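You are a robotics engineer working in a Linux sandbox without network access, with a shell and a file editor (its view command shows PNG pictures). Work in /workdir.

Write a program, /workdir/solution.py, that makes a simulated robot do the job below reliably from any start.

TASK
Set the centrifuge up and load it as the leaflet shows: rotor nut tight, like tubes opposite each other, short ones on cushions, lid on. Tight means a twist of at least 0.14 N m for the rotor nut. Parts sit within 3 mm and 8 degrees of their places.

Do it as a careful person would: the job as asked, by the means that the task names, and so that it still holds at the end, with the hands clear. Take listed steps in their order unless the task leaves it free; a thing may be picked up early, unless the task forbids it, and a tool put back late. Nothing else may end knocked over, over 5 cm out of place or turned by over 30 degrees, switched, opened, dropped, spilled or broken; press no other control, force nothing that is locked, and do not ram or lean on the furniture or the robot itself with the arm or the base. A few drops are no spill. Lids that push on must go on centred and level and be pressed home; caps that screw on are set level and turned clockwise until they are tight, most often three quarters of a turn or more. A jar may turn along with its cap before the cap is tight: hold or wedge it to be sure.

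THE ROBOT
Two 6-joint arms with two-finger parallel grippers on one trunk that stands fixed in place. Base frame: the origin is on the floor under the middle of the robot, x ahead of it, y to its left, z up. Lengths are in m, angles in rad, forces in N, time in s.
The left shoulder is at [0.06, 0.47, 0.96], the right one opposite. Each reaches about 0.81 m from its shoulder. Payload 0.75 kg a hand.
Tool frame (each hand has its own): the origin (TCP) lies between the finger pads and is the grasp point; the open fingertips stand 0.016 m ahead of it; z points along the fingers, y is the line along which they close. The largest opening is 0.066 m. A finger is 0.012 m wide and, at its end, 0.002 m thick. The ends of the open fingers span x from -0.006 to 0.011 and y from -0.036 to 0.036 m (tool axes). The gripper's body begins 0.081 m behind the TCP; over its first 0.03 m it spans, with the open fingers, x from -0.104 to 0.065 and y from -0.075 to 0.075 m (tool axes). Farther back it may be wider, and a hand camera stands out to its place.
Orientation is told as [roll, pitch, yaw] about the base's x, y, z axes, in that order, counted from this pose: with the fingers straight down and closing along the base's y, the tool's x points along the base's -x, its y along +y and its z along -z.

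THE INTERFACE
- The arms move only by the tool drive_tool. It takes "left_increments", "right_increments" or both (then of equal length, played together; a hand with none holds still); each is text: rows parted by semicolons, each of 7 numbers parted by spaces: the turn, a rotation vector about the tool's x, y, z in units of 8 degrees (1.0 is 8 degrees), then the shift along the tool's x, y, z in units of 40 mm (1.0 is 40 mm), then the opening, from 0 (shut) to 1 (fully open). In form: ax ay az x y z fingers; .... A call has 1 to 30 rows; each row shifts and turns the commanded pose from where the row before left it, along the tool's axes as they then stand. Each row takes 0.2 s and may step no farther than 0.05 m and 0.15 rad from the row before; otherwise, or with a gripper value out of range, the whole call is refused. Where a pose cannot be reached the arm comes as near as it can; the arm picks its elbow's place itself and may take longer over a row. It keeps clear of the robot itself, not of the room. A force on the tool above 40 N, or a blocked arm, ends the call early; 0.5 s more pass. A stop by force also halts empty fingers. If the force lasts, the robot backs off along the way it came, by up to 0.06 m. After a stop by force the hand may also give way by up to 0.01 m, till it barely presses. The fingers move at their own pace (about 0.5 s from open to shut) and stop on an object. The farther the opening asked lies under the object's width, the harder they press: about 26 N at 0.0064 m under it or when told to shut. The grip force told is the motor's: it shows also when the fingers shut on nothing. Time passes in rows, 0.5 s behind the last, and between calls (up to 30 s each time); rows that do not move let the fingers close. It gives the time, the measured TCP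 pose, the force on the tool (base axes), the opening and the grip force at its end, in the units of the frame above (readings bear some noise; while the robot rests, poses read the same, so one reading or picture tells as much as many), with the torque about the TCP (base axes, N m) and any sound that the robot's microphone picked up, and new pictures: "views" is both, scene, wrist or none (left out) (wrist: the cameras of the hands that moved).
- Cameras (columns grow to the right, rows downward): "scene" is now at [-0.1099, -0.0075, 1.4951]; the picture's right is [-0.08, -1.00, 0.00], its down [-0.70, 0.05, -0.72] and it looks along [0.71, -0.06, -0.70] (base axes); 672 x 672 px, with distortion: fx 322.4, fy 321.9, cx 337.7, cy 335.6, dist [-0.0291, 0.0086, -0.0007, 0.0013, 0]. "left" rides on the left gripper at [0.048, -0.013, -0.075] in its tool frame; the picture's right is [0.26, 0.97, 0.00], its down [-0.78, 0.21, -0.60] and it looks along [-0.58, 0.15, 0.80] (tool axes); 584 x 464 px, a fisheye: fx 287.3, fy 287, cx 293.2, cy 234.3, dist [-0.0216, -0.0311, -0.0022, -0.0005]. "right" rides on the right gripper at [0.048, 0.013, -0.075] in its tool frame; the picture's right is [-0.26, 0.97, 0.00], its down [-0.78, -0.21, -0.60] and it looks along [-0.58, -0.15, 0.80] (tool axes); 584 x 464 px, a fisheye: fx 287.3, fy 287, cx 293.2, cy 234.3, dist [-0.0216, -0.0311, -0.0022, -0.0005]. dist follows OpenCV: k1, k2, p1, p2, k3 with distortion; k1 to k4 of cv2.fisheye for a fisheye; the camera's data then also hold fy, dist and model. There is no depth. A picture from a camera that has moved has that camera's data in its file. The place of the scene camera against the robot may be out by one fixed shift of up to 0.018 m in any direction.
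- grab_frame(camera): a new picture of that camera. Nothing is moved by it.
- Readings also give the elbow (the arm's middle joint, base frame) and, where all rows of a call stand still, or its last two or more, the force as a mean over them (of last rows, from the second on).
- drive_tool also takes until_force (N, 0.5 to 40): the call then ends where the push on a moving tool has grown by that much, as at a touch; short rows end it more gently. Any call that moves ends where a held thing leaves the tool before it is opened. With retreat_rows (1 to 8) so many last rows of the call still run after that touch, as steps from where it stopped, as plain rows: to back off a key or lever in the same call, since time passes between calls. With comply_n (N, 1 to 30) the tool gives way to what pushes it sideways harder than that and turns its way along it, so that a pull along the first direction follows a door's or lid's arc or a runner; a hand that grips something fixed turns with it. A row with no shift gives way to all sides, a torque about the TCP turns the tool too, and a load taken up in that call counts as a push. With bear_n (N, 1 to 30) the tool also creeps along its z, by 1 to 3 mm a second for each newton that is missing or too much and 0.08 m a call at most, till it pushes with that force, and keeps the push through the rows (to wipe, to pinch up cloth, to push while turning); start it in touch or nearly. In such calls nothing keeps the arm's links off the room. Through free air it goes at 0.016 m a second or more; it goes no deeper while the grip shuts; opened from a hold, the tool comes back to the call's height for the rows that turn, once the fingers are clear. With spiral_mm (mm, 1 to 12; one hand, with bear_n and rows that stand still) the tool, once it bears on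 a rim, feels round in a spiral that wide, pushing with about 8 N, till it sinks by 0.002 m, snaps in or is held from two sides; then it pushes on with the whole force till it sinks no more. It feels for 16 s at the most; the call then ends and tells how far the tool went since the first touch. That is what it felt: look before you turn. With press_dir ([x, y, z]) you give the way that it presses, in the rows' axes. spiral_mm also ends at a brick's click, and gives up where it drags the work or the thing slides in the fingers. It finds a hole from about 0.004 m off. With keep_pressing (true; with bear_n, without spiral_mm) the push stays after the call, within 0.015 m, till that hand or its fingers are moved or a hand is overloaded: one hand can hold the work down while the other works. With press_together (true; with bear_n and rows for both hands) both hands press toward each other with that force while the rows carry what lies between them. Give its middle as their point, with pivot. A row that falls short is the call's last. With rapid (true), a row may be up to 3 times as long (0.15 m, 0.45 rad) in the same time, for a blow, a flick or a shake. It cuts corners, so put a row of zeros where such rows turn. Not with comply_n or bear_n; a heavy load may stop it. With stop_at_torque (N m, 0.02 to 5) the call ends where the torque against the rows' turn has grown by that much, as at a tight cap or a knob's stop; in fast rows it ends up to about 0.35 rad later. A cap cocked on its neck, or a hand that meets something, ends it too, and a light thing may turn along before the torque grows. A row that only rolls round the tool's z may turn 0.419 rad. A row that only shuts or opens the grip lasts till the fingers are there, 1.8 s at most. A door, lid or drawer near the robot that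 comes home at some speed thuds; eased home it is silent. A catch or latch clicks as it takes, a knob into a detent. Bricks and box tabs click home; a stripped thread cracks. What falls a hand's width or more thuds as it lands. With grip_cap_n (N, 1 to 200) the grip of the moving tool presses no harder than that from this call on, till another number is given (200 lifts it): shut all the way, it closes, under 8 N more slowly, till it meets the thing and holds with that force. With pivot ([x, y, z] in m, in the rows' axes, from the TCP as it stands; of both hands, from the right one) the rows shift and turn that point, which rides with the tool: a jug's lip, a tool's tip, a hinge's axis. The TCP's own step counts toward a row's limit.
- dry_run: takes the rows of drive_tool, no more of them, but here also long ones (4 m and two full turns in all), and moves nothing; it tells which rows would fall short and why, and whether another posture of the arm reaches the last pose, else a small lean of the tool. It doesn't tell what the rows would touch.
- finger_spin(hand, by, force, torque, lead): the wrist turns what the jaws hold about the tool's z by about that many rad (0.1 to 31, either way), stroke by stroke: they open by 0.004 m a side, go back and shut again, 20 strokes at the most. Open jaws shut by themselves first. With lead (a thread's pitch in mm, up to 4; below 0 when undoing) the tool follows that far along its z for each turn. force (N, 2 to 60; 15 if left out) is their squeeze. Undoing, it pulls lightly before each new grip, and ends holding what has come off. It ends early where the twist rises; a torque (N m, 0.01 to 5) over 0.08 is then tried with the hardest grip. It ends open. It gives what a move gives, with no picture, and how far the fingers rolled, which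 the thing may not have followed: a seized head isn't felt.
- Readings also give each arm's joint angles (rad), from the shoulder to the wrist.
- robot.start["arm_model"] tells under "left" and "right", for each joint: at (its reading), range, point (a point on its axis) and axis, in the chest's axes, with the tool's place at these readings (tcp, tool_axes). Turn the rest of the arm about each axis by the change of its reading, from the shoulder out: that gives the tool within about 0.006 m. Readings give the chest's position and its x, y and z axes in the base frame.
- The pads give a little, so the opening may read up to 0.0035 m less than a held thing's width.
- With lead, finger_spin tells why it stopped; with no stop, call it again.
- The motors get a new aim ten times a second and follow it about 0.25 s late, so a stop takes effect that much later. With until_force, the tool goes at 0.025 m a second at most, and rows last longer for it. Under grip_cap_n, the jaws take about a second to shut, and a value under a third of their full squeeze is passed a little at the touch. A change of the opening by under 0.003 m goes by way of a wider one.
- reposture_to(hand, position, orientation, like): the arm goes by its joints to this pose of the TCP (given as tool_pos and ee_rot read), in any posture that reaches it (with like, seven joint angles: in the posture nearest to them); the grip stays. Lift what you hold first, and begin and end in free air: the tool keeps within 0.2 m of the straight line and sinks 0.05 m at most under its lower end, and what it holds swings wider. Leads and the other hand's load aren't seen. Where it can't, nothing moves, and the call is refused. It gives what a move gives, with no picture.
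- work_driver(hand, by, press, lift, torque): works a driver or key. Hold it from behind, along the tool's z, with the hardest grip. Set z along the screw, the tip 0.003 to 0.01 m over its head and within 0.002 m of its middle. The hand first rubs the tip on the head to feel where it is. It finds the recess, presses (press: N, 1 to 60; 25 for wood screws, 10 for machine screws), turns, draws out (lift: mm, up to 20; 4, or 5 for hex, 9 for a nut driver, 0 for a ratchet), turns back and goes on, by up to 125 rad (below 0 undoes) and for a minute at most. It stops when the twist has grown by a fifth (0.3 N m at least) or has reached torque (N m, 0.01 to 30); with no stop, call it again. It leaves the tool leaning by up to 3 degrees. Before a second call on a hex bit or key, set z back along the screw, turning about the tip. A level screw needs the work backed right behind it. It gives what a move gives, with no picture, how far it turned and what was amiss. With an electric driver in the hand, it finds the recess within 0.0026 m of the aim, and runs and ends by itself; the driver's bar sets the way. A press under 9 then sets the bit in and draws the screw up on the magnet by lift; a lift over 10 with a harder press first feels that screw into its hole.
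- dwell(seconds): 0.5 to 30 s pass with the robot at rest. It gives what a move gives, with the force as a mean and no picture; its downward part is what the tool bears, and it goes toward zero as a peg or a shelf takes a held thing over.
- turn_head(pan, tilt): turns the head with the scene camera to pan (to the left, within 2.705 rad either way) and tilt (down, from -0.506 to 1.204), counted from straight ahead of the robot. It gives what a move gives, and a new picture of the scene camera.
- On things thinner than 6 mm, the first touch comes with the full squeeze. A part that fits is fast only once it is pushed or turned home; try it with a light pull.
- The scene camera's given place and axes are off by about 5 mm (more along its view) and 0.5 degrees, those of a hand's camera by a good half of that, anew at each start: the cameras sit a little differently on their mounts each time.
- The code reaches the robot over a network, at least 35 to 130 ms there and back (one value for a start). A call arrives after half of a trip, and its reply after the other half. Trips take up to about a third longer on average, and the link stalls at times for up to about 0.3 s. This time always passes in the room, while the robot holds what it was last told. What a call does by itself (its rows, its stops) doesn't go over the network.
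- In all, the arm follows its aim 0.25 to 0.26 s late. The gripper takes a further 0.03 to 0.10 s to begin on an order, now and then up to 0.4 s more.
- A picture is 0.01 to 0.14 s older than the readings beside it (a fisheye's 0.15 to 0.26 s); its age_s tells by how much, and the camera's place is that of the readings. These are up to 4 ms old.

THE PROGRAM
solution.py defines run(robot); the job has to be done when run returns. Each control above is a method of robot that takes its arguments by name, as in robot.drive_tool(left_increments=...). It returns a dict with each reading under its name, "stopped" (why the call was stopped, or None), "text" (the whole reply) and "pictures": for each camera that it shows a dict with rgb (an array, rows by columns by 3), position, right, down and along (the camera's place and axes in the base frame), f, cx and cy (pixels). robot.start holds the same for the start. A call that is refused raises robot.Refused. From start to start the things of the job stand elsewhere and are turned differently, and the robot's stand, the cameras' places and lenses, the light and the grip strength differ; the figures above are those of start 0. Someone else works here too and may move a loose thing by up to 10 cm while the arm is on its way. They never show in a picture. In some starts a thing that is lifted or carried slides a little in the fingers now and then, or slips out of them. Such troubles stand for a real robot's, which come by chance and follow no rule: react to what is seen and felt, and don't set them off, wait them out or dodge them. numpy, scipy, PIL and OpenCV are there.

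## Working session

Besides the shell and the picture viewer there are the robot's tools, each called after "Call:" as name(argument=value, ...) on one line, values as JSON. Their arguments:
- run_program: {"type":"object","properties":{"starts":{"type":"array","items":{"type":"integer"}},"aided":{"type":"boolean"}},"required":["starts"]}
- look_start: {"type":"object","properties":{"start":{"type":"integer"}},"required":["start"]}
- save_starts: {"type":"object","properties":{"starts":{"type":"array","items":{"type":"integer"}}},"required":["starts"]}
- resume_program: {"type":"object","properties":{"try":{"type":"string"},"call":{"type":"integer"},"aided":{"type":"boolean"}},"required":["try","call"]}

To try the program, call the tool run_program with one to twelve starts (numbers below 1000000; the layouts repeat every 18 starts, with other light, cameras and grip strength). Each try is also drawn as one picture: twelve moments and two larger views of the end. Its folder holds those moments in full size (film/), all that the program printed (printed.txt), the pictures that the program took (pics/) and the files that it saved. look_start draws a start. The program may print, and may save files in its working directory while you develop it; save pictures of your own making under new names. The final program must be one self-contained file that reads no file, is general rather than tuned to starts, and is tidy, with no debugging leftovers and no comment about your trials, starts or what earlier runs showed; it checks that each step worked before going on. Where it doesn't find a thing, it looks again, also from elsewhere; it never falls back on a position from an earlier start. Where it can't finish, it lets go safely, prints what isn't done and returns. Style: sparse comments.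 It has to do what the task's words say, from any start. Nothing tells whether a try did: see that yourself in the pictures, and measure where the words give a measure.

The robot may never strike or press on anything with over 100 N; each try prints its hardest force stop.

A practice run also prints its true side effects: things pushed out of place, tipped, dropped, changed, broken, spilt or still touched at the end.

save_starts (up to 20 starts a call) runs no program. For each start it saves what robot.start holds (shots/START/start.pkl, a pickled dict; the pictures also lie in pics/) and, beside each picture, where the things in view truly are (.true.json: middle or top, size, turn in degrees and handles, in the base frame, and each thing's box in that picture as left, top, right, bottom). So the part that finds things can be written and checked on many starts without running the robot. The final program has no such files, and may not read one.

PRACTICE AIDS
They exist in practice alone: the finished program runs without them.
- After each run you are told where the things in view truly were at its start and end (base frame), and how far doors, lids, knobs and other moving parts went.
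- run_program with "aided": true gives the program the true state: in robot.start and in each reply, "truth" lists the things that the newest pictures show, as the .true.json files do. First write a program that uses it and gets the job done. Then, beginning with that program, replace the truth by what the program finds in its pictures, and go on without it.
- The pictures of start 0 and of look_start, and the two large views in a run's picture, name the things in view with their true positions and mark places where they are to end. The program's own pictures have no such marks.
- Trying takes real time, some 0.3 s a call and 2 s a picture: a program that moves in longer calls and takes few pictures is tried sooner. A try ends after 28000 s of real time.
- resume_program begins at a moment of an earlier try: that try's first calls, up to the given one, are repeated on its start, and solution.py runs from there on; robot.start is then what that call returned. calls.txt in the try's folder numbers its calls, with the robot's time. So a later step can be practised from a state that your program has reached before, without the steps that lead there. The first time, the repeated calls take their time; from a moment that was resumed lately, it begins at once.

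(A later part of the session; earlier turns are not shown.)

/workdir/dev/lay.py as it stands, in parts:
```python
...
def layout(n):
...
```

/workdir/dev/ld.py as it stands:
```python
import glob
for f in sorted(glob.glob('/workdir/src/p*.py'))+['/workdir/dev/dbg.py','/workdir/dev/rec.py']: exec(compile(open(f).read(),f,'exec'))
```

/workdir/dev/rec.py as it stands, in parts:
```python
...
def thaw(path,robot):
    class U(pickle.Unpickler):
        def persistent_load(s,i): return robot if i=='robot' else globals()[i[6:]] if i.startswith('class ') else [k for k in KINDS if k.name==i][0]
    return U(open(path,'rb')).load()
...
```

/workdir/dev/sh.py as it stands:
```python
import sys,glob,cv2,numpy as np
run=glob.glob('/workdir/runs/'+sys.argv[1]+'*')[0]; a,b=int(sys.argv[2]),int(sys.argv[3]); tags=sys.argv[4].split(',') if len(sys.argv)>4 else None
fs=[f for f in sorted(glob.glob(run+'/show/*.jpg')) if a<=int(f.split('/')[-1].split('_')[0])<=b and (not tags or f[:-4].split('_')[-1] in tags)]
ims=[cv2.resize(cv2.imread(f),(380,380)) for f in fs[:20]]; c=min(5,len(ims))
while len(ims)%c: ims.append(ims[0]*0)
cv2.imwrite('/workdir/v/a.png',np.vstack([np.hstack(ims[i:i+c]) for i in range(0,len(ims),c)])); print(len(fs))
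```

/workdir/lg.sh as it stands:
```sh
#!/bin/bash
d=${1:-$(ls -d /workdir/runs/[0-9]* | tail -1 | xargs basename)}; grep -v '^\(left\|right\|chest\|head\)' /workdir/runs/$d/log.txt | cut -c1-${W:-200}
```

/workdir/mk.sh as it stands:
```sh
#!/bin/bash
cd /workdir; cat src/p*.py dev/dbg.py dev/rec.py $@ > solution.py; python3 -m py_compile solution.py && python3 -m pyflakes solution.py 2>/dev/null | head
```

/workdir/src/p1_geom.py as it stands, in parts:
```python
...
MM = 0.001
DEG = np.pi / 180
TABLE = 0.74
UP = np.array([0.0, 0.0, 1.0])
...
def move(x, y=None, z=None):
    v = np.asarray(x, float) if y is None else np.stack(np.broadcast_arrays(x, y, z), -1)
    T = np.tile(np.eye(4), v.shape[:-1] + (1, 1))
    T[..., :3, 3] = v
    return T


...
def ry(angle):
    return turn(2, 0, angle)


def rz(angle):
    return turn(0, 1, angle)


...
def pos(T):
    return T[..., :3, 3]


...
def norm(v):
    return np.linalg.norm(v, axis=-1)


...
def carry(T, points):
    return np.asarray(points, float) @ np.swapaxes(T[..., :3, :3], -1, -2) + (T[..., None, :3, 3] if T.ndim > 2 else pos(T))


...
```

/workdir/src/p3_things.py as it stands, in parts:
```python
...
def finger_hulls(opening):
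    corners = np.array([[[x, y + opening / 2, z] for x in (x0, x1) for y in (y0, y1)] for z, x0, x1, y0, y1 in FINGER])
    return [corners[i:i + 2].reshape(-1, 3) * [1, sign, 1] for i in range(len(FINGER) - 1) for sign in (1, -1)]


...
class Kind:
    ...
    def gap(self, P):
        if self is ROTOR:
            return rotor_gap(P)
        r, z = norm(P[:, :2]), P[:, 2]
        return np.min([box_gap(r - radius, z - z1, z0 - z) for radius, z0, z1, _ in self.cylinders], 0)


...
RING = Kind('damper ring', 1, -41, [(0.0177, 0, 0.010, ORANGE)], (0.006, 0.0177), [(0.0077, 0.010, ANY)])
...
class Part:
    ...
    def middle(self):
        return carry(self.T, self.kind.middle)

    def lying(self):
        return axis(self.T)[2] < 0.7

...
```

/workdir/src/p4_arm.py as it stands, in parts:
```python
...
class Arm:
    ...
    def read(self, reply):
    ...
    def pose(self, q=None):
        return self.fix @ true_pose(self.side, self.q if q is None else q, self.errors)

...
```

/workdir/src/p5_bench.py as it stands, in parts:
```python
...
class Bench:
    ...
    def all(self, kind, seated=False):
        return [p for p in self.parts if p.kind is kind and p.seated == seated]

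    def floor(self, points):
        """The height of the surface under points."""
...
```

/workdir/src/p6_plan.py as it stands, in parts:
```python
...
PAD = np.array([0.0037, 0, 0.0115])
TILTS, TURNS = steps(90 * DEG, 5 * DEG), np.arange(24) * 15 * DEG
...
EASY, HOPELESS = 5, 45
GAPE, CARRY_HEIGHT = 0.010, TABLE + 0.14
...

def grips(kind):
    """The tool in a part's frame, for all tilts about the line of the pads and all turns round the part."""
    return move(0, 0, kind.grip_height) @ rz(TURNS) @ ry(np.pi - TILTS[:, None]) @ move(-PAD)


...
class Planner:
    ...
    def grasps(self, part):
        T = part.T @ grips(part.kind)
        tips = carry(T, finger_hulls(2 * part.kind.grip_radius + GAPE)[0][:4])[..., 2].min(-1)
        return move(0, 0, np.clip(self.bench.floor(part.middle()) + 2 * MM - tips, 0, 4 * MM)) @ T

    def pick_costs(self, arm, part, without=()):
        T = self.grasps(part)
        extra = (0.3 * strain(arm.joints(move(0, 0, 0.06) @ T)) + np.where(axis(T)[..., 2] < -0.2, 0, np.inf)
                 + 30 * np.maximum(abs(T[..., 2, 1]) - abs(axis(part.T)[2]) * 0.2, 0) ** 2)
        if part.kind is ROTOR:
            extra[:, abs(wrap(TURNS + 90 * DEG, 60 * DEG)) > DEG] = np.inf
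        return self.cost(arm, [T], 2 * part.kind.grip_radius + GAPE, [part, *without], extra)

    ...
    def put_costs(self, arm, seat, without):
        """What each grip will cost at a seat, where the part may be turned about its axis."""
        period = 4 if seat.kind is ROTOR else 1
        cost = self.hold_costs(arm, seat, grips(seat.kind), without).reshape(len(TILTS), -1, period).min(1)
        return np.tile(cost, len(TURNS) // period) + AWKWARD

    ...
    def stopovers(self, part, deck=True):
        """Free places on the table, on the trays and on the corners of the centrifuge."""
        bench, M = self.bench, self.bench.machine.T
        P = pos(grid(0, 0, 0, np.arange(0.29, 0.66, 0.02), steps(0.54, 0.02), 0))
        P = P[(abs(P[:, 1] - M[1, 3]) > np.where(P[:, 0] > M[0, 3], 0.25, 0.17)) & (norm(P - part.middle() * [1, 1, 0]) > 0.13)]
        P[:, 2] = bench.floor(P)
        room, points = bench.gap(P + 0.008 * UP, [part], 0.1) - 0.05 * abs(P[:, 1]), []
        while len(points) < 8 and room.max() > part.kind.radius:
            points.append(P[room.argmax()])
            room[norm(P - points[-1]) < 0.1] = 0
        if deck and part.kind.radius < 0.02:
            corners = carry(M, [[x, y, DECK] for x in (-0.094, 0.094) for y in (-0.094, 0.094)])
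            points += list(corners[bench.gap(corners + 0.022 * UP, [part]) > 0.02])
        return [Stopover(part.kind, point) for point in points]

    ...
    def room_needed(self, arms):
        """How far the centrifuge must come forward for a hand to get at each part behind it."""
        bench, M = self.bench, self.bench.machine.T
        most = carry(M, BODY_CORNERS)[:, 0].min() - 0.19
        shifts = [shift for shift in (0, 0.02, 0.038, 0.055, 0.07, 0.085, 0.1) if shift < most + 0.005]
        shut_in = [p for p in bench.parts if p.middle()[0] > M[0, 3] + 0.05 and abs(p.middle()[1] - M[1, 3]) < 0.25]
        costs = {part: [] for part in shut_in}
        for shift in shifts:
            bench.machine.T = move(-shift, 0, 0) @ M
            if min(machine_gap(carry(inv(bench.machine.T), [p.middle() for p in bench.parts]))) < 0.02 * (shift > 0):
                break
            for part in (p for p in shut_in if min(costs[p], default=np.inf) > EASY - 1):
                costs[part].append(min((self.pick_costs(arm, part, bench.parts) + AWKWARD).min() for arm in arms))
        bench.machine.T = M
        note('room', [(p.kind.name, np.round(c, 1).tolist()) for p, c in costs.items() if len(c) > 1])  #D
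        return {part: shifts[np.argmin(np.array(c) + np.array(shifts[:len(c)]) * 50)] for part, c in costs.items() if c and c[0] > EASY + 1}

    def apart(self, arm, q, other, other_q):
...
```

```bash
cd /workdir; ls src dev/l11.py; export OMP_NUM_THREADS=1 OPENBLAS_NUM_THREADS=1; cat > /tmp/t.py <<'EOF'
exec(open('/workdir/dev/ld.py').read()); exec(open('/workdir/dev/lay.py').read())
for n in map(int,sys.argv[1:]):
    job=layout(n); b=job.bench; M=b.machine; pl=job.planner; arms=job.arms
    print('L',n,pos(M.T).round(3))
    needs=pl.room_needed(arms); need=max(needs.values(),default=0)
    print([(p.kind.name,v,pos(p.T).round(3)) for p,v in needs.items()])
    M.T=move(-need,0,0)@M.T
    for p in list(needs)+b.all(RING):
        print(p.kind.name,pos(p.T).round(3),[round(pl.pick_costs(a,p).min(),1) for a in arms],[round(pl.pick_costs(a,p,b.parts).min(),1) for a in arms], [(q.kind.name[:4],((pos(q.T)-pos(p.T))/MM).round()[:2].tolist()) for q in b.parts if q is not p and norm(pos(q.T)-pos(p.T))<0.15])
EOF
python3 /tmp/t.py 9 1 3 15 16 2
```

```text
dev/l11.py

src:
p1_geom.py
p2_vision.py
p3_things.py
p4_arm.py
p5_bench.py
p6_plan.py
p7_see.py
p8_job.py
p9_job.py
L 9 [ 0.43 -0.14  0.74]
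  0    5 room [('damper ring', [69.7, 51.6, 19.0, 3.3])]
[('damper ring', 0.055, array([ 0.63, -0.03,  0.74]))]
damper ring [ 0.63 -0.03  0.74] [np.float64(inf), np.float64(2.5)] [np.float64(inf), np.float64(2.5)] [('slee', [4.0, 100.0]), ('slee', [-139.0, 54.0])]
damper ring [ 0.63 -0.03  0.74] [np.float64(inf), np.float64(2.5)] [np.float64(inf), np.float64(2.5)] [('slee', [4.0, 100.0]), ('slee', [-139.0, 54.0])]
L 1 [ 0.45 -0.14  0.74]
  0   10 room [('damper ring', [5.4, 5.4, 5.4, 5.4, 5.4, 5.4]), ('sleeve', [26.9, 11.6, 2.4])]
[('sleeve', 0.038, array([ 0.62, -0.04,  0.74]))]
sleeve [ 0.62 -0.04  0.74] [np.float64(11.3), np.float64(1.6)] [np.float64(11.3), np.float64(1.6)] [('damp', [28.0, 92.0])]
damper ring [0.65 0.06 0.74] [np.float64(9.6), np.float64(inf)] [np.float64(3.8), np.float64(inf)] [('slee', [30.0, 79.0]), ('slee', [21.0, 132.0]), ('slee', [-28.0, -92.0])]
L 3 [ 0.46 -0.13  0.74]
  0   14 room [('damper ring', [4.5, 4.5, 4.5, 4.5, 4.5, 4.5, 4.5])]
[]
damper ring [0.65 0.08 0.74] [np.float64(16.0), np.float64(inf)] [np.float64(2.7), np.float64(inf)] [('slee', [-12.0, -77.0]), ('slee', [10.0, 65.0])]
L 15 [ 0.46 -0.03  0.74]
  0   18 room []
[]
L 16 [ 0.44 -0.03  0.74]
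  0   23 room [('green tube', [40.5, 16.0, 3.7])]
[('green tube', 0.038, array([ 0.65, -0.02,  0.74]))]
green tube [ 0.65 -0.02  0.74] [np.float64(inf), np.float64(2.7)] [np.float64(inf), np.float64(2.7)] [('slee', [-17.0, 142.0])]
L 2 [0.46 0.06 0.74]
  0   28 room [('sleeve', [31.1, 38.5, 5.6, 3.0])]
[('sleeve', 0.055, array([0.65, 0.03, 0.74]))]
sleeve [0.65 0.03 0.74] [np.float64(2.0), np.float64(inf)] [np.float64(2.0), np.float64(inf)] []
damper ring [0.62 0.26 0.74] [np.float64(0.1), np.float64(inf)] [np.float64(0.1), np.float64(inf)] [('slee', [-72.0, 90.0])]
```

```bash
cd /workdir; export OMP_NUM_THREADS=1 OPENBLAS_NUM_THREADS=1; cat >> dev/lay.py <<'EOF'
_layout=layout
def layout(n):
    f=glob.glob(f'/workdir/runs/021_start{n}/snap/*.pkl')
    if not f: return _layout(n)
    job=thaw(f[0],None); job.arms[0].twin,job.arms[1].twin=job.arms[::-1]; job.bench.missed=[]
    return job
EOF
cat > /tmp/t.py <<'EOF'
exec(open('/workdir/dev/ld.py').read()); exec(open('/workdir/dev/lay.py').read())
for n in map(int,sys.argv[1:]):
    job=layout(n); b=job.bench; M=b.machine; pl=job.planner; arms=job.arms
    print('L',n,pos(M.T).round(3))
    needs=pl.room_needed(arms); need=max(needs.values(),default=0)
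    M.T=move(-need,0,0)@M.T
    for p in list(needs):
        a=min(arms,key=lambda a:pl.pick_costs(a,p).min()); pc=pl.pick_costs(a,p)
        print(p.kind.name,a.side,pos(p.T).round(3),{int(round(t/DEG)):round(float(c),1) for t,c in zip(TILTS,pc.min(1)) if c<20})
        for s in pl.stopovers(p,False):
            print('  ',pos(s.pose()).round(2),round((pc+pl.put_costs(a,s,[p])).min(),1))
EOF
python3 /tmp/t.py 9 15 16
```

```text
L 9 [ 0.43 -0.14  0.74]
  0    1 room [('damper ring', [84.2, 61.0, 21.5, 4.1, 3.7]), ('rotor nut', [24.5, 10.4, 5.4, 0.8])]
damper ring right [ 0.63 -0.03  0.74] {45: 3.3, 50: 13.1}
   [0.65 0.38 0.74] inf
   [0.29 0.4  0.74] inf
   [0.37 0.46 0.74] inf
   [0.57 0.46 0.74] inf
   [0.47 0.48 0.74] inf
   [0.29 0.52 0.74] inf
   [0.65 0.52 0.74] inf
   [0.65 0.14 0.74] inf
rotor nut right [ 0.61 -0.12  0.74] {-50: 8.4, -45: 2.7, -40: 1.7, -35: 1.1, -30: 1.3, -25: 2.0, -20: 5.8, 20: 1.2, 25: 0.6, 30: 1.3, 35: 1.0, 40: 1.1, 45: 1.7, 50: 2.9, 55: 4.2, 60: 10.6}
   [0.65 0.38 0.74] inf
   [0.29 0.4  0.74] inf
   [0.37 0.46 0.74] inf
   [0.57 0.46 0.74] inf
   [0.47 0.48 0.74] inf
   [0.29 0.52 0.74] inf
   [0.65 0.52 0.74] inf
   [0.65 0.14 0.74] inf
L 15 [ 0.46 -0.03  0.74]
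  0    4 room [('damper ring', [77.3, 61.2, 63.5, 40.7, 29.1, 5.3, 2.7])]
damper ring right [ 0.62 -0.03  0.74] {-50: 17.0, -45: 12.7, 40: 2.8, 45: 1.9, 50: 5.5, 55: 13.3}
   [0.39 0.26 0.74] inf
   [0.65 0.46 0.74] inf
   [0.55 0.5  0.74] inf
   [ 0.29 -0.52  0.74] 8.1
   [ 0.65 -0.52  0.74] 7.1
   [ 0.39 -0.54  0.74] 7.1
   [ 0.49 -0.54  0.74] 7.1
   [ 0.65 -0.28  0.74] 18.2
L 16 [ 0.44 -0.03  0.74]
  0    8 room [('damper ring', [102.6, 80.3, 72.7, 30.7, 10.6, 2.3]), ('green tube', [31.8, 24.9, 6.9, 3.0])]
damper ring left [0.61 0.04 0.74] {-45: 11.7, -40: 5.6, -35: 2.8, -30: 4.0, 35: 1.8, 40: 2.3, 45: 6.4, 50: 11.1, 55: 13.4}
   [0.29 0.48 0.74] 6.5
   [0.39 0.52 0.74] 6.3
   [0.65 0.52 0.74] 6.3
   [0.49 0.54 0.74] 6.3
   [ 0.65 -0.54  0.74] inf
   [ 0.55 -0.54  0.74] inf
   [ 0.45 -0.54  0.74] inf
   [ 0.35 -0.54  0.74] inf
green tube right [ 0.65 -0.03  0.74] {-70: 11.3, -65: 3.3, -60: 3.9, -55: 3.2, -50: 3.1, -45: 5.9, 50: 2.0, 55: 2.1, 60: 2.5, 65: 2.5, 70: 2.8, 75: 3.5}
   [0.29 0.48 0.74] inf
   [0.39 0.52 0.74] inf
   [0.65 0.52 0.74] inf
   [0.49 0.54 0.74] inf
   [ 0.65 -0.54  0.74] 3.3
   [ 0.55 -0.54  0.74] 3.3
   [ 0.45 -0.54  0.74] 3.3
   [ 0.35 -0.54  0.74] 3.3
```

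```bash
cd /workdir; python3 - <<'EOF'
def sub(path, old, new, count=1):
    s=open(path).read()
    assert s.count(old)>=1, (path, old)
    open(path,'w').write(s.replace(old,new,count))
p='src/p6_plan.py'
sub(p,'''def grips(kind):
    """The tool in a part's frame, for all tilts about the line of the pads and all turns round the part."""
    return move(0, 0, kind.grip_height) @ rz(TURNS) @ ry(np.pi - TILTS[:, None]) @ move(-PAD)
''','''def raised(T, floor):
    """Tool poses, lifted a little where the fingertips would touch a surface."""
    tips = carry(T, finger_hulls(0.02)[0][:4])[..., 2].min(-1)
    return move(0, 0, np.clip(floor + 2 * MM - tips, 0, 4 * MM)) @ T


def grips(kind):
    """The tool in a part's frame, for all tilts about the line of the pads and all turns round the part."""
    return raised(move(0, 0, kind.grip_height) @ rz(TURNS) @ ry(np.pi - TILTS[:, None]) @ move(-PAD), 0)
''')
sub(p,'''        T = part.T @ grips(part.kind)
        tips = carry(T, finger_hulls(2 * part.kind.grip_radius + GAPE)[0][:4])[..., 2].min(-1)
        return move(0, 0, np.clip(self.bench.floor(part.middle()) + 2 * MM - tips, 0, 4 * MM)) @ T
''','''        T = part.T @ grips(part.kind)
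        return raised(T, self.bench.floor(part.middle())) if part.lying() else T
''')
sub(p,'''        room, points = bench.gap(P + 0.008 * UP, [part], 0.1) - 0.05 * abs(P[:, 1]), []
        while len(points) < 8 and room.max() > part.kind.radius:
            points.append(P[room.argmax()])
            room[norm(P - points[-1]) < 0.1] = 0
''','''        points = []
        for side in (P[:, 1] > M[1, 3], P[:, 1] < M[1, 3]):
            room = (bench.gap(P + 0.008 * UP, [part], 0.07) - 0.03 * norm(P - [0.42, M[1, 3], TABLE])) * side
            for _ in range(6):
                if room.max() > part.kind.radius:
                    points.append(P[room.argmax()])
                    room[norm(P - points[-1]) < 0.08] = 0
''')
EOF
export OMP_NUM_THREADS=1 OPENBLAS_NUM_THREADS=1; (python3 dev/l11.py 1 2 3 4 10 14 5 > /tmp/a.txt 2>&1 &  python3 dev/l11.py 9 11 12 13 15 16 17 > /tmp/b.txt 2>&1; wait); cat /tmp/a.txt /tmp/b.txt
```

```text
L1 missing [] needs [(slee, 0.055), (damp, 0)] aside slee 2.0 aside damp 12.1 damp:l1.2>[ 0.34 -0.05  0.84] cush:l0.2>[ 0.34 -0.05  0.84] 73s
L2 missing [] needs [(slee, 0.055)] aside slee 2.7 45s
L3 missing [(green tube, 1)] needs [] slee:l1.0>[0.55 0.36 0.74] damp:l8.6>[ 0.37 -0.04  0.84] slee:l5.4 cush:l0.1>[ 0.37 -0.04  0.84] 72s
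L4 missing [] needs [(slee, 0.038)] slee:r4.3 52s
L10 missing [] needs [] cush:l4.4>[0.35 0.04 0.84] gree:r18.6 64s
L14 missing [(rotor nut, 1), (green tube, 1)] needs [] 46s
L5 missing [(rotor nut, 1)] needs [(slee, 0.038)] 56s
L9 missing [] needs [(damp, 0.07), (roto, 0.055)] aside damp 5.0 aside roto 1.5 cush:l0.1>[ 0.32 -0.05  0.84] cush:l0.1>[ 0.32 -0.05  0.84] 76s
L11 missing [] needs [(gree, 0.055)] aside gree 1.9 slee:r5.4 52s
L12 missing [] needs [(slee, 0.02), (cush, 0)] cush:l17.2 51s
L13 missing [] needs [(slee, 0.055)] aside slee 4.1 cush:l4.1 cush:l4.9 54s
L15 missing [] needs [(damp, 0.1)] aside damp 2.9 53s
L16 missing [] needs [(damp, 0.085), (gree, 0.055)] aside damp 2.4 aside gree 3.3 60s
L17 missing [] needs [(slee, 0.038), (roto, 0.055)] aside slee 4.5 aside roto 4.4 64s
```

```bash
cd /workdir; python3 - <<'EOF'
def sub(path, old, new, count=1):
    s=open(path).read()
    assert s.count(old)>=1, (path, old)
    open(path,'w').write(s.replace(old,new,count))
p='src/p6_plan.py'
sub(p,'''        return {part: shifts[np.argmin(np.array(c) + np.array(shifts[:len(c)]) * 50)] for part, c in costs.items() if c and c[0] > EASY + 1}
''','''        needs = {part: shifts[np.argmin(np.array(c) + 50 * np.array(shifts[:len(c)]))] for part, c in costs.items()}
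        return {part: shift for part, shift in needs.items() if shift and costs[part][0] > EASY + 1}
''')
sub(p,"< 0.02 * (shift > 0):","< 0.02 and shift:")
EOF
./mk.sh
```

```text
(no output)
```

Call:
run_program(starts=[6,4], aided=true)

```text
start 6: the program crashed; ended at 269 s after 138 calls; force stops 0; side effects: cf rotor is still touched; picture: runs/025_start6/film.png
truly, at the start (base frame, m): centrifuge middle [0.407, 0.069, 0.794], turned -89.0 degrees; damper ring middle [0.617, 0.248, 0.745], turned 155.0 degrees; rotor middle [0.443, 0.407, 0.767], turned -173.0 degrees; tube sleeve middle [0.6, 0.521, 0.773], turned -1.0 degrees; yellow-capped tube middle [0.569, -0.154, 0.785], turned -94.0 degrees; tube sleeve middle [0.628, 0.178, 0.773], turned -138.0 degrees; purple-capped tube middle [0.561, -0.274, 0.785], turned -94.0 degrees; tube sleeve middle [0.327, 0.465, 0.777], turned 172.0 degrees; tube cushion middle [0.315, 0.264, 0.754], turned 110.0 degrees; short green-capped tube middle [0.504, -0.401, 0.771], turned -90.0 degrees; tube sleeve middle [0.27, 0.366, 0.773], turned 76.0 degrees; yellow-capped tube middle [0.564, -0.234, 0.785], turned -94.0 degrees; tube sleeve middle [0.267, 0.309, 0.773], turned 91.0 degrees; purple-capped tube middle [0.567, -0.194, 0.785], turned -94.0 degrees; tube sleeve middle [0.643, 0.359, 0.773], turned -51.0 degrees; tube cushion middle [0.437, 0.55, 0.75], turned 106.0 degrees
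truly, at the end (base frame, m): centrifuge middle [0.407, 0.069, 0.794], turned -89.0 degrees; damper ring middle [0.433, 0.069, 0.787], turned 126.0 degrees; rotor middle [0.508, 0.116, 1.014], turned -17.0 degrees; tube sleeve middle [0.6, 0.521, 0.773], turned -1.0 degrees; yellow-capped tube middle [0.569, -0.154, 0.785], turned -94.0 degrees; tube sleeve middle [0.628, 0.178, 0.773], turned -138.0 degrees; purple-capped tube middle [0.561, -0.274, 0.785], turned -94.0 degrees; tube sleeve middle [0.327, 0.465, 0.777], turned 172.0 degrees; tube cushion middle [0.315, 0.264, 0.754], turned 110.0 degrees; short green-capped tube middle [0.504, -0.401, 0.771], turned -90.0 degrees; tube sleeve middle [0.27, 0.366, 0.773], turned 76.0 degrees; yellow-capped tube middle [0.564, -0.234, 0.785], turned -94.0 degrees; tube sleeve middle [0.267, 0.309, 0.773], turned 91.0 degrees; purple-capped tube middle [0.567, -0.194, 0.785], turned -94.0 degrees; tube sleeve middle [0.643, 0.359, 0.773], turned -51.0 degrees; tube cushion middle [0.437, 0.55, 0.75], turned 106.0 degrees
the centrifuge was lost from sight
Traceback (most recent call last):
  File "solution.py", line 1861, in run
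    job.work()
    ~~~~~~~~^^
  File "solution.py", line 1831, in work
    rotor, = self.fill(memo('rotor', [Seat(ROTOR, machine, move(0, 0, hub) @ rz(30 * DEG), (STUD_TOP - hub, SHAFT_TOP - hub), 0.002, 0.025)]))
             ~~~~~~~~~^^^^^^^^^^^^^^^^^^^^^^^^^^^^^^^^^^^^^^^^^^^^^^^^^^^^^^^^^^^^^^^^^^^^^^^^^^^^^^^^^^^^^^^^^^^^^^^^^^^^^^^^^^^^^^^^^^^^^^^^
  File "solution.py", line 1662, in fill
    self.persist(step, lambda: all(seat.part for seat in seats), 3 * len(seats) + 7)
    ~~~~~~~~~~~~^^^^^^^^^^^^^^^^^^^^^^^^^^^^^^^^^^^^^^^^^^^^^^^^^^^^^^^^^^^^^^^^^^^^
  File "solution.py", line 1643, in persist
    self.recover()
    ~~~~~~~~~~~~^^
  File "solution.py", line 1630, in recover
    self.place(arm, min(self.planner.stopovers(arm.held, False), key=lambda place: self.planner.spin(arm, place)[0]))
                    ~~~^^^^^^^^^^^^^^^^^^^^^^^^^^^^^^^^^^^^^^^^^^^^^^^^^^^^^^^^^^^^^^^^^^^^^^^^^^^^^^^^^^^^^^^^^^^^^
ValueError: min() iterable argument is empty

start 4: the program crashed; ended at 452 s after 314 calls; force stops 0; side effects: cf rotor is still touched; picture: runs/025_start4/film.png
truly, at the start (base frame, m): centrifuge middle [0.415, 0.069, 0.794], turned -87.0 degrees; damper ring middle [0.4, 0.561, 0.745], turned -174.0 degrees; rotor middle [0.449, 0.376, 0.767], turned 175.0 degrees; tube sleeve middle [0.653, 0.302, 0.773], turned 148.0 degrees; yellow-capped tube middle [0.563, -0.148, 0.785], turned -89.0 degrees; tube sleeve middle [0.763, 0.432, 0.773], turned -41.0 degrees; purple-capped tube middle [0.565, -0.268, 0.785], turned -89.0 degrees; tube sleeve middle [0.639, 0.18, 0.773], turned -163.0 degrees; tube cushion middle [0.293, 0.425, 0.754], turned 20.0 degrees; short green-capped tube middle [0.627, -0.286, 0.771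], turned 33.0 degrees; tube sleeve middle [0.651, -0.016, 0.773], turned 33.0 degrees; yellow-capped tube middle [0.564, -0.228, 0.785], turned -89.0 degrees; tube sleeve middle [0.269, 0.373, 0.773], turned -163.0 degrees; purple-capped tube middle [0.563, -0.188, 0.785], turned -89.0 degrees; tube sleeve middle [0.661, 0.356, 0.773], turned 130.0 degrees; tube cushion middle [0.469, 0.22, 0.75], turned -77.0 degrees
truly, at the end (base frame, m): centrifuge middle [0.37, 0.076, 0.794], turned -83.0 degrees; damper ring middle [0.395, 0.079, 0.787], turned 115.0 degrees; rotor middle [0.473, 0.121, 1.002], turned -18.0 degrees; tube sleeve middle [0.653, 0.302, 0.773], turned 148.0 degrees; yellow-capped tube middle [0.563, -0.148, 0.785], turned -89.0 degrees; tube sleeve middle [0.763, 0.432, 0.773], turned -41.0 degrees; purple-capped tube middle [0.565, -0.268, 0.785], turned -89.0 degrees; tube sleeve middle [0.639, 0.18, 0.773], turned -163.0 degrees; tube cushion middle [0.293, 0.425, 0.754], turned 20.0 degrees; short green-capped tube middle [0.627, -0.286, 0.771], turned 33.0 degrees; tube sleeve middle [0.651, -0.016, 0.773], turned 33.0 degrees; yellow-capped tube middle [0.564, -0.228, 0.785], turned -89.0 degrees; tube sleeve middle [0.269, 0.373, 0.773], turned -163.0 degrees; purple-capped tube middle [0.563, -0.188, 0.785], turned -89.0 degrees; tube sleeve middle [0.661, 0.356, 0.773], turned 130.0 degrees; short green-capped tube middle [0.703, -0.358, 0.771], turned -173.0 degrees
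the damper ring does not sit right
the damper ring does not sit right
the centrifuge was lost from sight
Traceback (most recent call last):
  File "solution.py", line 1861, in run
    job.work()
    ~~~~~~~~^^
  File "solution.py", line 1831, in work
    rotor, = self.fill(memo('rotor', [Seat(ROTOR, machine, move(0, 0, hub) @ rz(30 * DEG), (STUD_TOP - hub, SHAFT_TOP - hub), 0.002, 0.025)]))
             ~~~~~~~~~^^^^^^^^^^^^^^^^^^^^^^^^^^^^^^^^^^^^^^^^^^^^^^^^^^^^^^^^^^^^^^^^^^^^^^^^^^^^^^^^^^^^^^^^^^^^^^^^^^^^^^^^^^^^^^^^^^^^^^^^
  File "solution.py", line 1662, in fill
    self.persist(step, lambda: all(seat.part for seat in seats), 3 * len(seats) + 7)
    ~~~~~~~~~~~~^^^^^^^^^^^^^^^^^^^^^^^^^^^^^^^^^^^^^^^^^^^^^^^^^^^^^^^^^^^^^^^^^^^^
  File "solution.py", line 1643, in persist
    self.recover()
    ~~~~~~~~~~~~^^
  File "solution.py", line 1630, in recover
    self.place(arm, min(self.planner.stopovers(arm.held, False), key=lambda place: self.planner.spin(arm, place)[0]))
                    ~~~^^^^^^^^^^^^^^^^^^^^^^^^^^^^^^^^^^^^^^^^^^^^^^^^^^^^^^^^^^^^^^^^^^^^^^^^^^^^^^^^^^^^^^^^^^^^^
ValueError: min() iterable argument is empty
```

```bash
cd /workdir; ./lg.sh 025_start6 | grep -v "settle\|bearing\| part " | head -90; ./lg.sh 025_start4 | grep -v "settle\|bearing\| part \|lower\|push" | head -80
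```

```text
 58  168 machine [  0.    0.    0.5 426.   73.5 740. ] [array([-0.3, -0.7,  0.4]), array([0.3, 0.7, 0.2])]
 58  169 snapshot 169
 58  169 room []
 58  169 snapshot 169
 58  170 options damper ring [0.61 0.25 0.74] [(np.float64(0.3), 'l', 'damper ring', [0.426, 0.073, 0.782])]
 60  186 far damper ring left 0.95 0.99 74 [ -0.3   0.3   0.3 609.8 250.9 739.7] [-0.3 -1.1  0.3]
 60  186   grip 0.3 [  -0.  -165.    -0.     5.8   -0.    19.3] [ 0.37  0.94  1.09 -0.02  0.84  0.5 ]
 62  190   near 0.86 74 [-0.6  0.6 -1.6] [  0.8   1.2  -0.7 609.2 251.5 738.1]
 67  194   shut 34.5 [-0.3  0.6 -0.3  1.1 -0.5 -0.3]
 68  197 place damper ring 0.0 [ 0.82  0.55  1.38 -0.01  0.92  0.42]
 73  213   anchor left 0.97 200 [-0.1 -0.  -0.  -0.  -1.3  0.1]
 73  214   held 0.84 [56] [-0.5  1.   0.2 -1.2  0.1 -1.5] to seat [  0.8   1.  -29.9   2.1  -0.7  89.5]
 74  215    lower [-0.1 -0.   0.2  0.2 -1.9 74.4] [ 1.5 -1.1  1.8] 0
 75  216    lower [ 0.2 -0.2  0.1  0.3 -0.9 72.1] [-0.3  1.   1.4] 3
 76  217    lower [ 0.3 -0.1  0.1  0.5 -0.9 69.1] [ 1.  -0.9  1.3] 3
 77  218    lower [ 0.2 -0.1  0.1  0.5 -0.9 68.8] [ 0.3 -1.   2.1] 3
 78  219    lower [ 0.4 -0.   0.1  0.1 -0.  67.6] [ 0.8 -1.1  1.8] 2
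 79  220    lower [ 0.6 -0.  -0.  -0.8  0.6 64.1] [ 1.  -1.1  1.8] 2
 80  221    lower [ 0.3 -0.2  0.3  0.4  0.  58.3] [ 1.  -1.4  1.2] 2
 81  223    lower [ 0.4  0.2  0.6 -0.9  0.7 51.8] [ 0.  -1.1  1.7] 0
 82  224    lower [ 0.4  0.2  0.6 -0.4  0.3 49.9] [ 0.7 -1.   2. ] 2
 83  225    lower [ 0.3 -0.3  0.3  0.5  0.2 48.8] [ 1.6 -1.8  1.3] 2
 84  226    lower [ 0.3 -0.6  0.1  1.  -0.4 47.8] [-0.9  0.9  9.2] 5
 85  227   anchor left 0.99 152 [-0.1  0.   0.1 -0.5 -0.3 -0.3]
 85  227   held 0.77 [56] [-0.2 -1.5  0.1 -0.1  0.2  0.8] to seat [ -0.1  -2.1 -29.8   1.9  -0.2  47.1]
 85  227 blocked 0
 87  230   anchor left 0.98 193 [ 0.1  0.  -0.   0.4  0.8 -0.6]
 87  230   held 0.84 [56] [ 0.2  0.7 -0.1  0.1 -0.  -0.4] to seat [  0.1  -1.1 -29.4  -0.2   1.1  74.3]
 88  231    lower [-0.   0.3  0.3 -2.1 -1.  75.4] [-5.   4.7 -0.8] 0
 89  232    lower [ 0.1  0.7  0.4 -1.1  0.5 70.2] [-4.9  4.5  0.5] 0
 90  233    lower [ 0.2  0.8 -0.2 -0.6  0.7 69. ] [-3.8  4.   0.6] 1
 91  233    lower [-0.2 -0.1  0.1  3.4 -0.5 69.4] [-0.9  1.7  1.1] 1
 92  234    lower [ 0.1  0.8  0.2  0.2  0.6 67.9] [-4.5  5.5 -0.1] 0
 93  235    lower [ 0.1  0.8  0.2  0.4  0.5 67.9] [-4.2  4.6 -0.5] 4
 94  236    lower [-0.3  0.7 -0.4  1.1 -1.2 68.2] [ 0.6 -1.1  1.8] 9
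 95  237    lower [-0.1  0.6 -0.5  1.3 -0.7 67.6] [-0.8  2.1  1.6] 8
 96  237    lower [-0.1  0.6 -0.4  0.8 -0.1 65.7] [ 0.1 -0.9  1.9] 6
 97  238    lower [-0.2  0.4 -0.3  0.7 -0.1 64.4] [ 1.1 -1.1  0.9] 10
 98  239    lower [-0.4  0.3 -0.2  0.6 -0.3 60.2] [ 0.9 -0.5  1.3] 11
 99  240    lower [-0.4  0.3 -0.2 -0.4 -0.  53.7] [ 2.5 -1.6  1.4] 10
100  241    lower [ 0.  -0.2 -0.3  1.3  1.9 49.3] [ 1.3 -0.3  1.6] 10
101  241    lower [-0.2 -0.1 -0.2 -0.8  1.1 46. ] [0.9 0.  1. ] 7
102  242    lower [-0.3 -0.2 -0.  -0.2  0.2 44.8] [ 0.1 -0.4  1.4] 10
103  243    lower [ 0.1 -0.  -0.  -0.8 -0.4 39.2] [-1.1  0.4  2.9] 10
104  244    lower [ 0.1  0.  -0.1 -0.1 -0.6 33.6] [-0.1  1.   1.8] 9
105  245    lower [ 0.  -0.2  0.2  0.6 -0.4 30.9] [0.7 0.6 2.8] 12
106  246    lower [ 0.3 -0.1  0.1  0.6 -0.  26. ] [ 0.7 -1.1  1.5] 12
107  246    lower [ 0.3 -0.2  0.   0.7 -0.3 20.6] [ 0.9 -0.8  1.9] 12
108  247    lower [ 0.3  0.2  0.4 -0.6 -0.1 15.7] [-0.4 -0.8  1.6] 12
109  248    lower [ 0.2  0.   0.3  0.2 -0.8 11.5] [ 1.2 -0.4  2.2] 13
110  249    lower [0.4 0.1 0.2 0.4 0.1 5.9] [ 0.6 -1.5  2.4] 12
111  250    lower [ 0.3 -0.2  0.1 -0.3  0.2  1.7] [ 1.7 -1.3  2.1] 12
112  251   anchor left 0.94 107 [-0.1  0.   0.1 -0.2 -2.7  1.3]
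112  251   slid 0.68 0.70 [ 0.5 -0.1 -0.1 -0.1  0.2  0.1]
112  251   held 0.68 [56] [ 0.1 -1.7 -0.  -0.   0.2  1. ] to seat [ -0.3  -1.8 -29.8   0.7   0.3   3.1]
116  256   anchor left 0.97 229 [ 0.1 -0.  -0.1  0.2  3.4 -0.9]
116  256   after 0.64 [74] [  0.5  -5.  -30.    1.3  -0.5   2.6] [ 0.56 -0.03  2.54]
116  256 snapshot 257
116  257 options rotor [0.43 0.41 0.74] [(np.float64(0.1), 'l', 'rotor', [0.426, 0.073, 0.792])]
118  262 far rotor left 0.92 0.89 265 [ -0.2   0.7   7.  434.3 410.3 742.7] [ 0.9 -0.4 -1.1]
118  263   grip 0.1 [ -46.6 -173.9    0.     3.7   -0.    45.5] [ 0.12  0.44  1.94  0.12  0.74 -0.24]
120  266   near 0.85 227 [-0.4 -0.4 -1.5] [ -0.2   0.3   6.8 434.  409.9 741.2]
125  270   shut 34.8 [-0.3 -0.   0.2  1.2 -0.6 -0.1]
126  272 place rotor 0.0 [ 0.79  0.74  0.92  0.11  1.46 -0.2 ]
129  278   anchor left 0.93 14 [ 0.1  0.3  0.3  0.8 -1.8  1. ]
132  283 relocate 0.0 [  0.    0.  179.1 -32.3 -31.7   0. ]
135  291 relocate 0.52 [  -0.5   -0.1    0.3  -94.6 -111.1   -1.5]
137  296 relocate 0.0 [   0.     0.   179.1 -112.9 -111.1    0. ]
137  296 TROUBLE the centrifuge was lost from sight
138  296 Traceback (most recent call last):
  File "solution.py", line 1861, in run
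    job.work()
    ~~~~~~~~^^
  File "solution.py", line 1831, in work
    rotor, = self.fill(memo('rotor', [Seat(ROTOR, machine, move(0, 0, hub) @ rz(30 * DEG), (STUD_TOP - hub, SHAFT_TOP - hub), 0.002, 0.025)]))
             ~~~~~~~~~^^^^^^^^^^^^^^^^^^^^^^^^^^^^^^^^^^^^^^^^^^^^^^^^^^^^^^^^^^^^^^^^^^^^^^^^^^^^^^^^^^^^^^^^^^^^^^^^^^^^^^^^^^^^^^^^^^^^^^^^
  File "solution.py", line 1662, in fill
    self.persist(step, lambda: all(seat.part for seat in seats), 3 * len(seats) + 7)
    ~~~~~~~~~~~~^^^^^^^^^^^^^^^^^^^^^^^^^^^^^^^^^^^^^^^^^^^^^^^^^^^^^^^^^^^^^^^^^^^^
  File "solution.py", line 1643, in persist
    self.recover()
    ~~~~~~~~~~~~^^
  File "solution.py", line 1630, in recover
    self.place(arm, min(self.planner.stopovers(arm.held, False), key=lambda place: self.planner.spin(arm, place)[0]))
                    ~~~^^^^^^^^^^^^^^^^^^^^^^^^^^^^^^^^^^^^^^^^^^^^^^^^^^^^^^^^^^^^^^^^^^^^^^^^^^^^^^^^^^^^^^^^^^^^^
ValueError: min() iterable argument is empty

138  296 end: 138 calls 38 pics, 297 s, 241 s waiting
 57  163 machine [  0.    0.    3.6 438.8  70.9 740. ] [array([ 0.1,  0.3, -1.5]), array([-0.1, -0.3,  1.1])]
 57  163 snapshot 163
 57  163 room [('sleeve', [15.8, 8.4, 3.6])]
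 57  166 slide left 2.1 [139.  -80.3   7.3 407.9 127.7 820.3] [0.65 0.57 1.61 0.42 0.85 2.5 ]
 58  182 slide right 2.8 [-106.5 -106.5  -10.4  411.4   12.6  818.8] [0.77 0.94 0.95 0.58 1.15 2.11]
 90  224 relocate 0.99 [ -0.2  -0.2   2.5 -41.4   7.1  -0.2]
 90  224 snapshot 224
 90  225 options damper ring [0.4  0.56 0.74] [(np.float64(0.0), 'l', 'damper ring', [0.397, 0.075, 0.782])]
 92  230 far damper ring left 1.00 1.00 74 [ -1.6   0.1   0.1 398.3 558.7 742.1] [-0.7 -0.1  1.6]
 92  231   grip 0.0 [  23.5 -178.5   -0.     3.7   -0.    18.5] [-0.27  0.45  2.08  0.04  0.62 -0.03]
 94  234   near 0.96 74 [-0.4  0.5 -0.4] [ -0.7   1.3  -1.5 397.9 559.2 741.7]
 98  237   shut 34.6 [-0.4 -0.3 -0.2 -1.1 -0.8 -0.6]
 99  239 place damper ring 0.0 [ 0.86  0.66  1.17 -0.    1.3  -0.04]
102  247   anchor left 1.0 226 [-0.   0.4  0.  -0.9 -0.8  0.1]
102  247   held 0.86 [56] [ 0.5 -0.5 -0.  -0.3  0.4  0.4] to seat [ -1.   -0.9 -74.9   3.8  -2.1  90.5]
122  265   anchor left 0.9 121 [-0.2  0.1  0.  -0.  -0.3  0.1]
122  266   slid 0.68 0.70 [-0.1 -0.  -0.   0.  -0.  -0.1]
122  266   held 0.68 [57] [-0.6 -4.2 -0.  -0.1 -0.   1. ] to seat [ -0.1  -3.4 -75.1   0.4  -0.7   1.3]
126  270   anchor left 1.0 272 [ 0.3 -0.1  0.  -0.2  1.2  0.2]
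126  271   after 0.72 [74] [ -1.2  -3.9 -75.    0.7  -0.5   4.9] [0.02 0.35 4.88]
126  271 TROUBLE the damper ring does not sit right
126  272 options damper ring [0.4  0.07 0.79] [(np.float64(0.0), 'l', 'damper ring', [0.397, 0.075, 0.782])]
128  276 far damper ring left 0.72 0.88 74 [ -0.7  -5.4 -67.4 397.5  75.3 786.8] [-0.3  0.3  0.1]
128  277   grip 0.0 [  23.5 -178.5   -0.     3.7    0.    18.5] [ 0.87  0.72  1.35 -0.02  0.98 -0.02]
130  280   near 0.65 74 [-0.1  0.5 -3.5] [  0.4  -6.4 -63.3 397.4  75.8 783.3]
135  283   shut 34.5 [ 0.2  0.  -0.1  0.5  0.7 -0. ]
136  285 place damper ring 0.0 [ 0.87  0.68  1.13 -0.01  1.34 -0.13]
139  289   anchor left 1.0 228 [ 0.   0.5 -0.2 -1.  -2.  -0.7]
139  289   held 0.85 [53] [-0.7  8.1  0.  -3.   0.   2.4] to seat [  4.2   7.3 -75.2   3.   -3.3  85.7]
150  300   anchor left 0.98 207 [-0.1  0.  -0.1  0.1 -0.2 -0.4]
150  300   held 0.81 [54] [ 0.1 -1.3 -0.  -0.   0.1  0.8] to seat [ -1.6  -1.9 -75.2   0.9   0.   64.5]
150  300 blocked 0
152  302   anchor left 0.99 220 [ 0.  -0.   0.1 -0.1  0.5 -0.4]
152  302   held 0.85 [53] [ 0.2  3.5 -0.  -0.2 -0.1 -1.2] to seat [  0.2   2.1 -75.3   0.8   0.9  76. ]
170  321 TEXT left stopped in row 1 (left hand): it sank and bears again, or is held from two sides; the commanded pose is now the measured one ['the left tool went since the first touch: [0.0004, 0.0
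191  335   anchor left 0.96 196 [ 0.  -0.  -0.   0.2 -0.4  0.2]
191  335   held 0.85 [54] [ 0.4 -1.8 -0.1  0.1  0.1  0.9] to seat [ -1.3  -2.2 -75.1   0.5  -0.7  50.2]
191  335 blocked 1
193  337   anchor left 0.98 223 [ 0.   0.  -0.  -0.2  0.4  0.1]
193  337   held 0.87 [53] [-0.5  2.2  0.1 -0.1 -0.1 -0.7] to seat [  0.6   0.  -75.4  -0.7   2.1  76.9]
209  349   anchor left 0.98 191 [ 0.   0.1 -0.   0.1 -0.5  0.3]
209  349   held 0.80 [54] [ 0.  -2.1 -0.   0.1  0.   0.8] to seat [ -1.6  -2.1 -75.5   0.9  -0.8  46.6]
209  349 blocked 2
211  352   anchor left 1.0 221 [ 0.  -0.1  0.1  0.   0.4 -0.4]
211  352   held 0.87 [53] [-0.2  0.1  0.  -0.1  0.  -0.1] to seat [ -1.   -1.5 -75.5  -0.    1.5  73.2]
233  368   anchor left 0.91 123 [-0.2 -0.  -0.  -0.  -0.9  0.6]
233  369   slid 0.69 0.67 [ 0.1  0.5 -0.   0.1 -0.  -0.3]
233  369   held 0.69 [55] [ 0.8 -2.4 -0.1 -0.1  0.1  1. ] to seat [ -2.1  -1.5 -74.9   0.6  -1.    1.2]
237  373   anchor left 0.99 275 [ 0.1  0.1 -0.  -0.5  1.7 -0.5]
237  373   after 0.70 [74] [  1.8  -3.5 -74.9   0.9  -0.5   3.3] [0.45 0.19 3.28]
237  373 TROUBLE the damper ring does not sit right
237  374 options damper ring [0.4  0.07 0.79] [(np.float64(0.0), 'l', 'damper ring', [0.397, 0.075, 0.782])]
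239  378 far damper ring left 0.66 0.87 74 [  1.9  -5.8 -71.5 396.4  76.9 785.7] [-1.5  1.9  0.6]
239  379   grip 0.0 [  23.5 -178.5   -0.     3.7   -0.    18.5] [ 0.89  0.72  1.36 -0.07  0.98 -0.05]
241  382   near 0.77 74 [ 0.1  0.3 -2.7] [  1.1  -6.  -74.4 396.5  77.2 782.9]
246  386   shut 34.0 [-0.1 -0.3 -0.2 -0.2  0.6 -0.5]
247  388 place damper ring 0.0 [ 0.86  0.68  1.13 -0.    1.34 -0.02]
250  392   anchor left 1.0 224 [ 0.1  0.9 -0.7  0.2 -4.2 -2.4]
250  393   held 0.89 [56] [ 1.5  5.4 -0.  -1.1  0.4  1.7] to seat [  0.1   6.  -76.2   3.4  -5.3  86.2]
267  407   anchor left 0.97 173 [-0.2  0.   0.  -0.1 -0.3 -0.4]
267  407   held 0.80 [56] [ 1.2 -0.  -0.1  0.1 -0.  -0.1] to seat [ -0.8   0.7 -74.9   0.5  -0.7  45.1]
267  407 blocked 0
269  410   anchor left 0.97 215 [-0.1 -0.  -0.1 -0.2  0.5 -0.7]
269  410   held 0.86 [56] [-0.   1.1  0.  -0.  -0.  -0.4] to seat [  0.1   2.4 -74.9  -0.5   0.4  74. ]
285  442 TEXT left stopped in row 1 (left hand): it sank and bears again, or is held from two sides; the commanded pose is now the measured one ['the left tool went since the first touch: [-0.0013, 0.
288  446   anchor left 0.94 120 [-0.   0.   0.   0.  -0.9  0.7]
288  446   slid 0.68 0.68 [-0.6 -0.2  0.1 -0.  -0.   0.1]
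288  446   held 0.68 [56] [-0.6  3.1  0.1 -0.1  0.1  0.3] to seat [  2.4   3.8 -74.7   0.1   0.2   2.1]
292  450   anchor left 0.99 264 [ 0.1 -0.1  0.  -0.1  1.7 -0.1]
292  450   after 0.69 [74] [  0.6  -6.3 -74.9   0.6  -0.    3. ] [-0.58 -0.1   2.94]
292  450 snapshot 451
292  451 options rotor [0.45 0.37 0.74] [(np.float64(0.0), 'l', 'rotor', [0.397, 0.075, 0.792])]
294  456 far rotor left 0.91 0.89 272 [ -0.1   0.1  -4.5 447.5 376.1 744.5] [-0.8  1.9 -0.5]
294  457   grip 0.0 [ -46.6 -173.9    0.     3.7    0.    45.5] [ 0.24  0.48  1.87 -0.    0.79 -0.35]
296  460   near 0.85 238 [0.1 0.3 0.2] [  0.2  -0.1  -4.3 447.7 376.3 744.7]
301  464   shut 34.8 [-0.3 -0.2  0.  -0.2 -0.4 -0.1]
302  466 place rotor 0.0 [ 0.86  0.65  1.09 -0.    1.4  -0.06]
305  472   anchor left 1.0 27 [ 0.6  0.8 -0.3 -2.4 -2.8 -0.2]
308  477 relocate 0.13 [  0.1  -0.  174.4 -37.5 -25.1  -0.4]
311  485 relocate 0.15 [   0.2    0.1   49.4 -125.3 -117.5    0.5]
```

```bash
cd /workdir; python3 dev/sh.py 025_start6 60 140
```

```text
15
```

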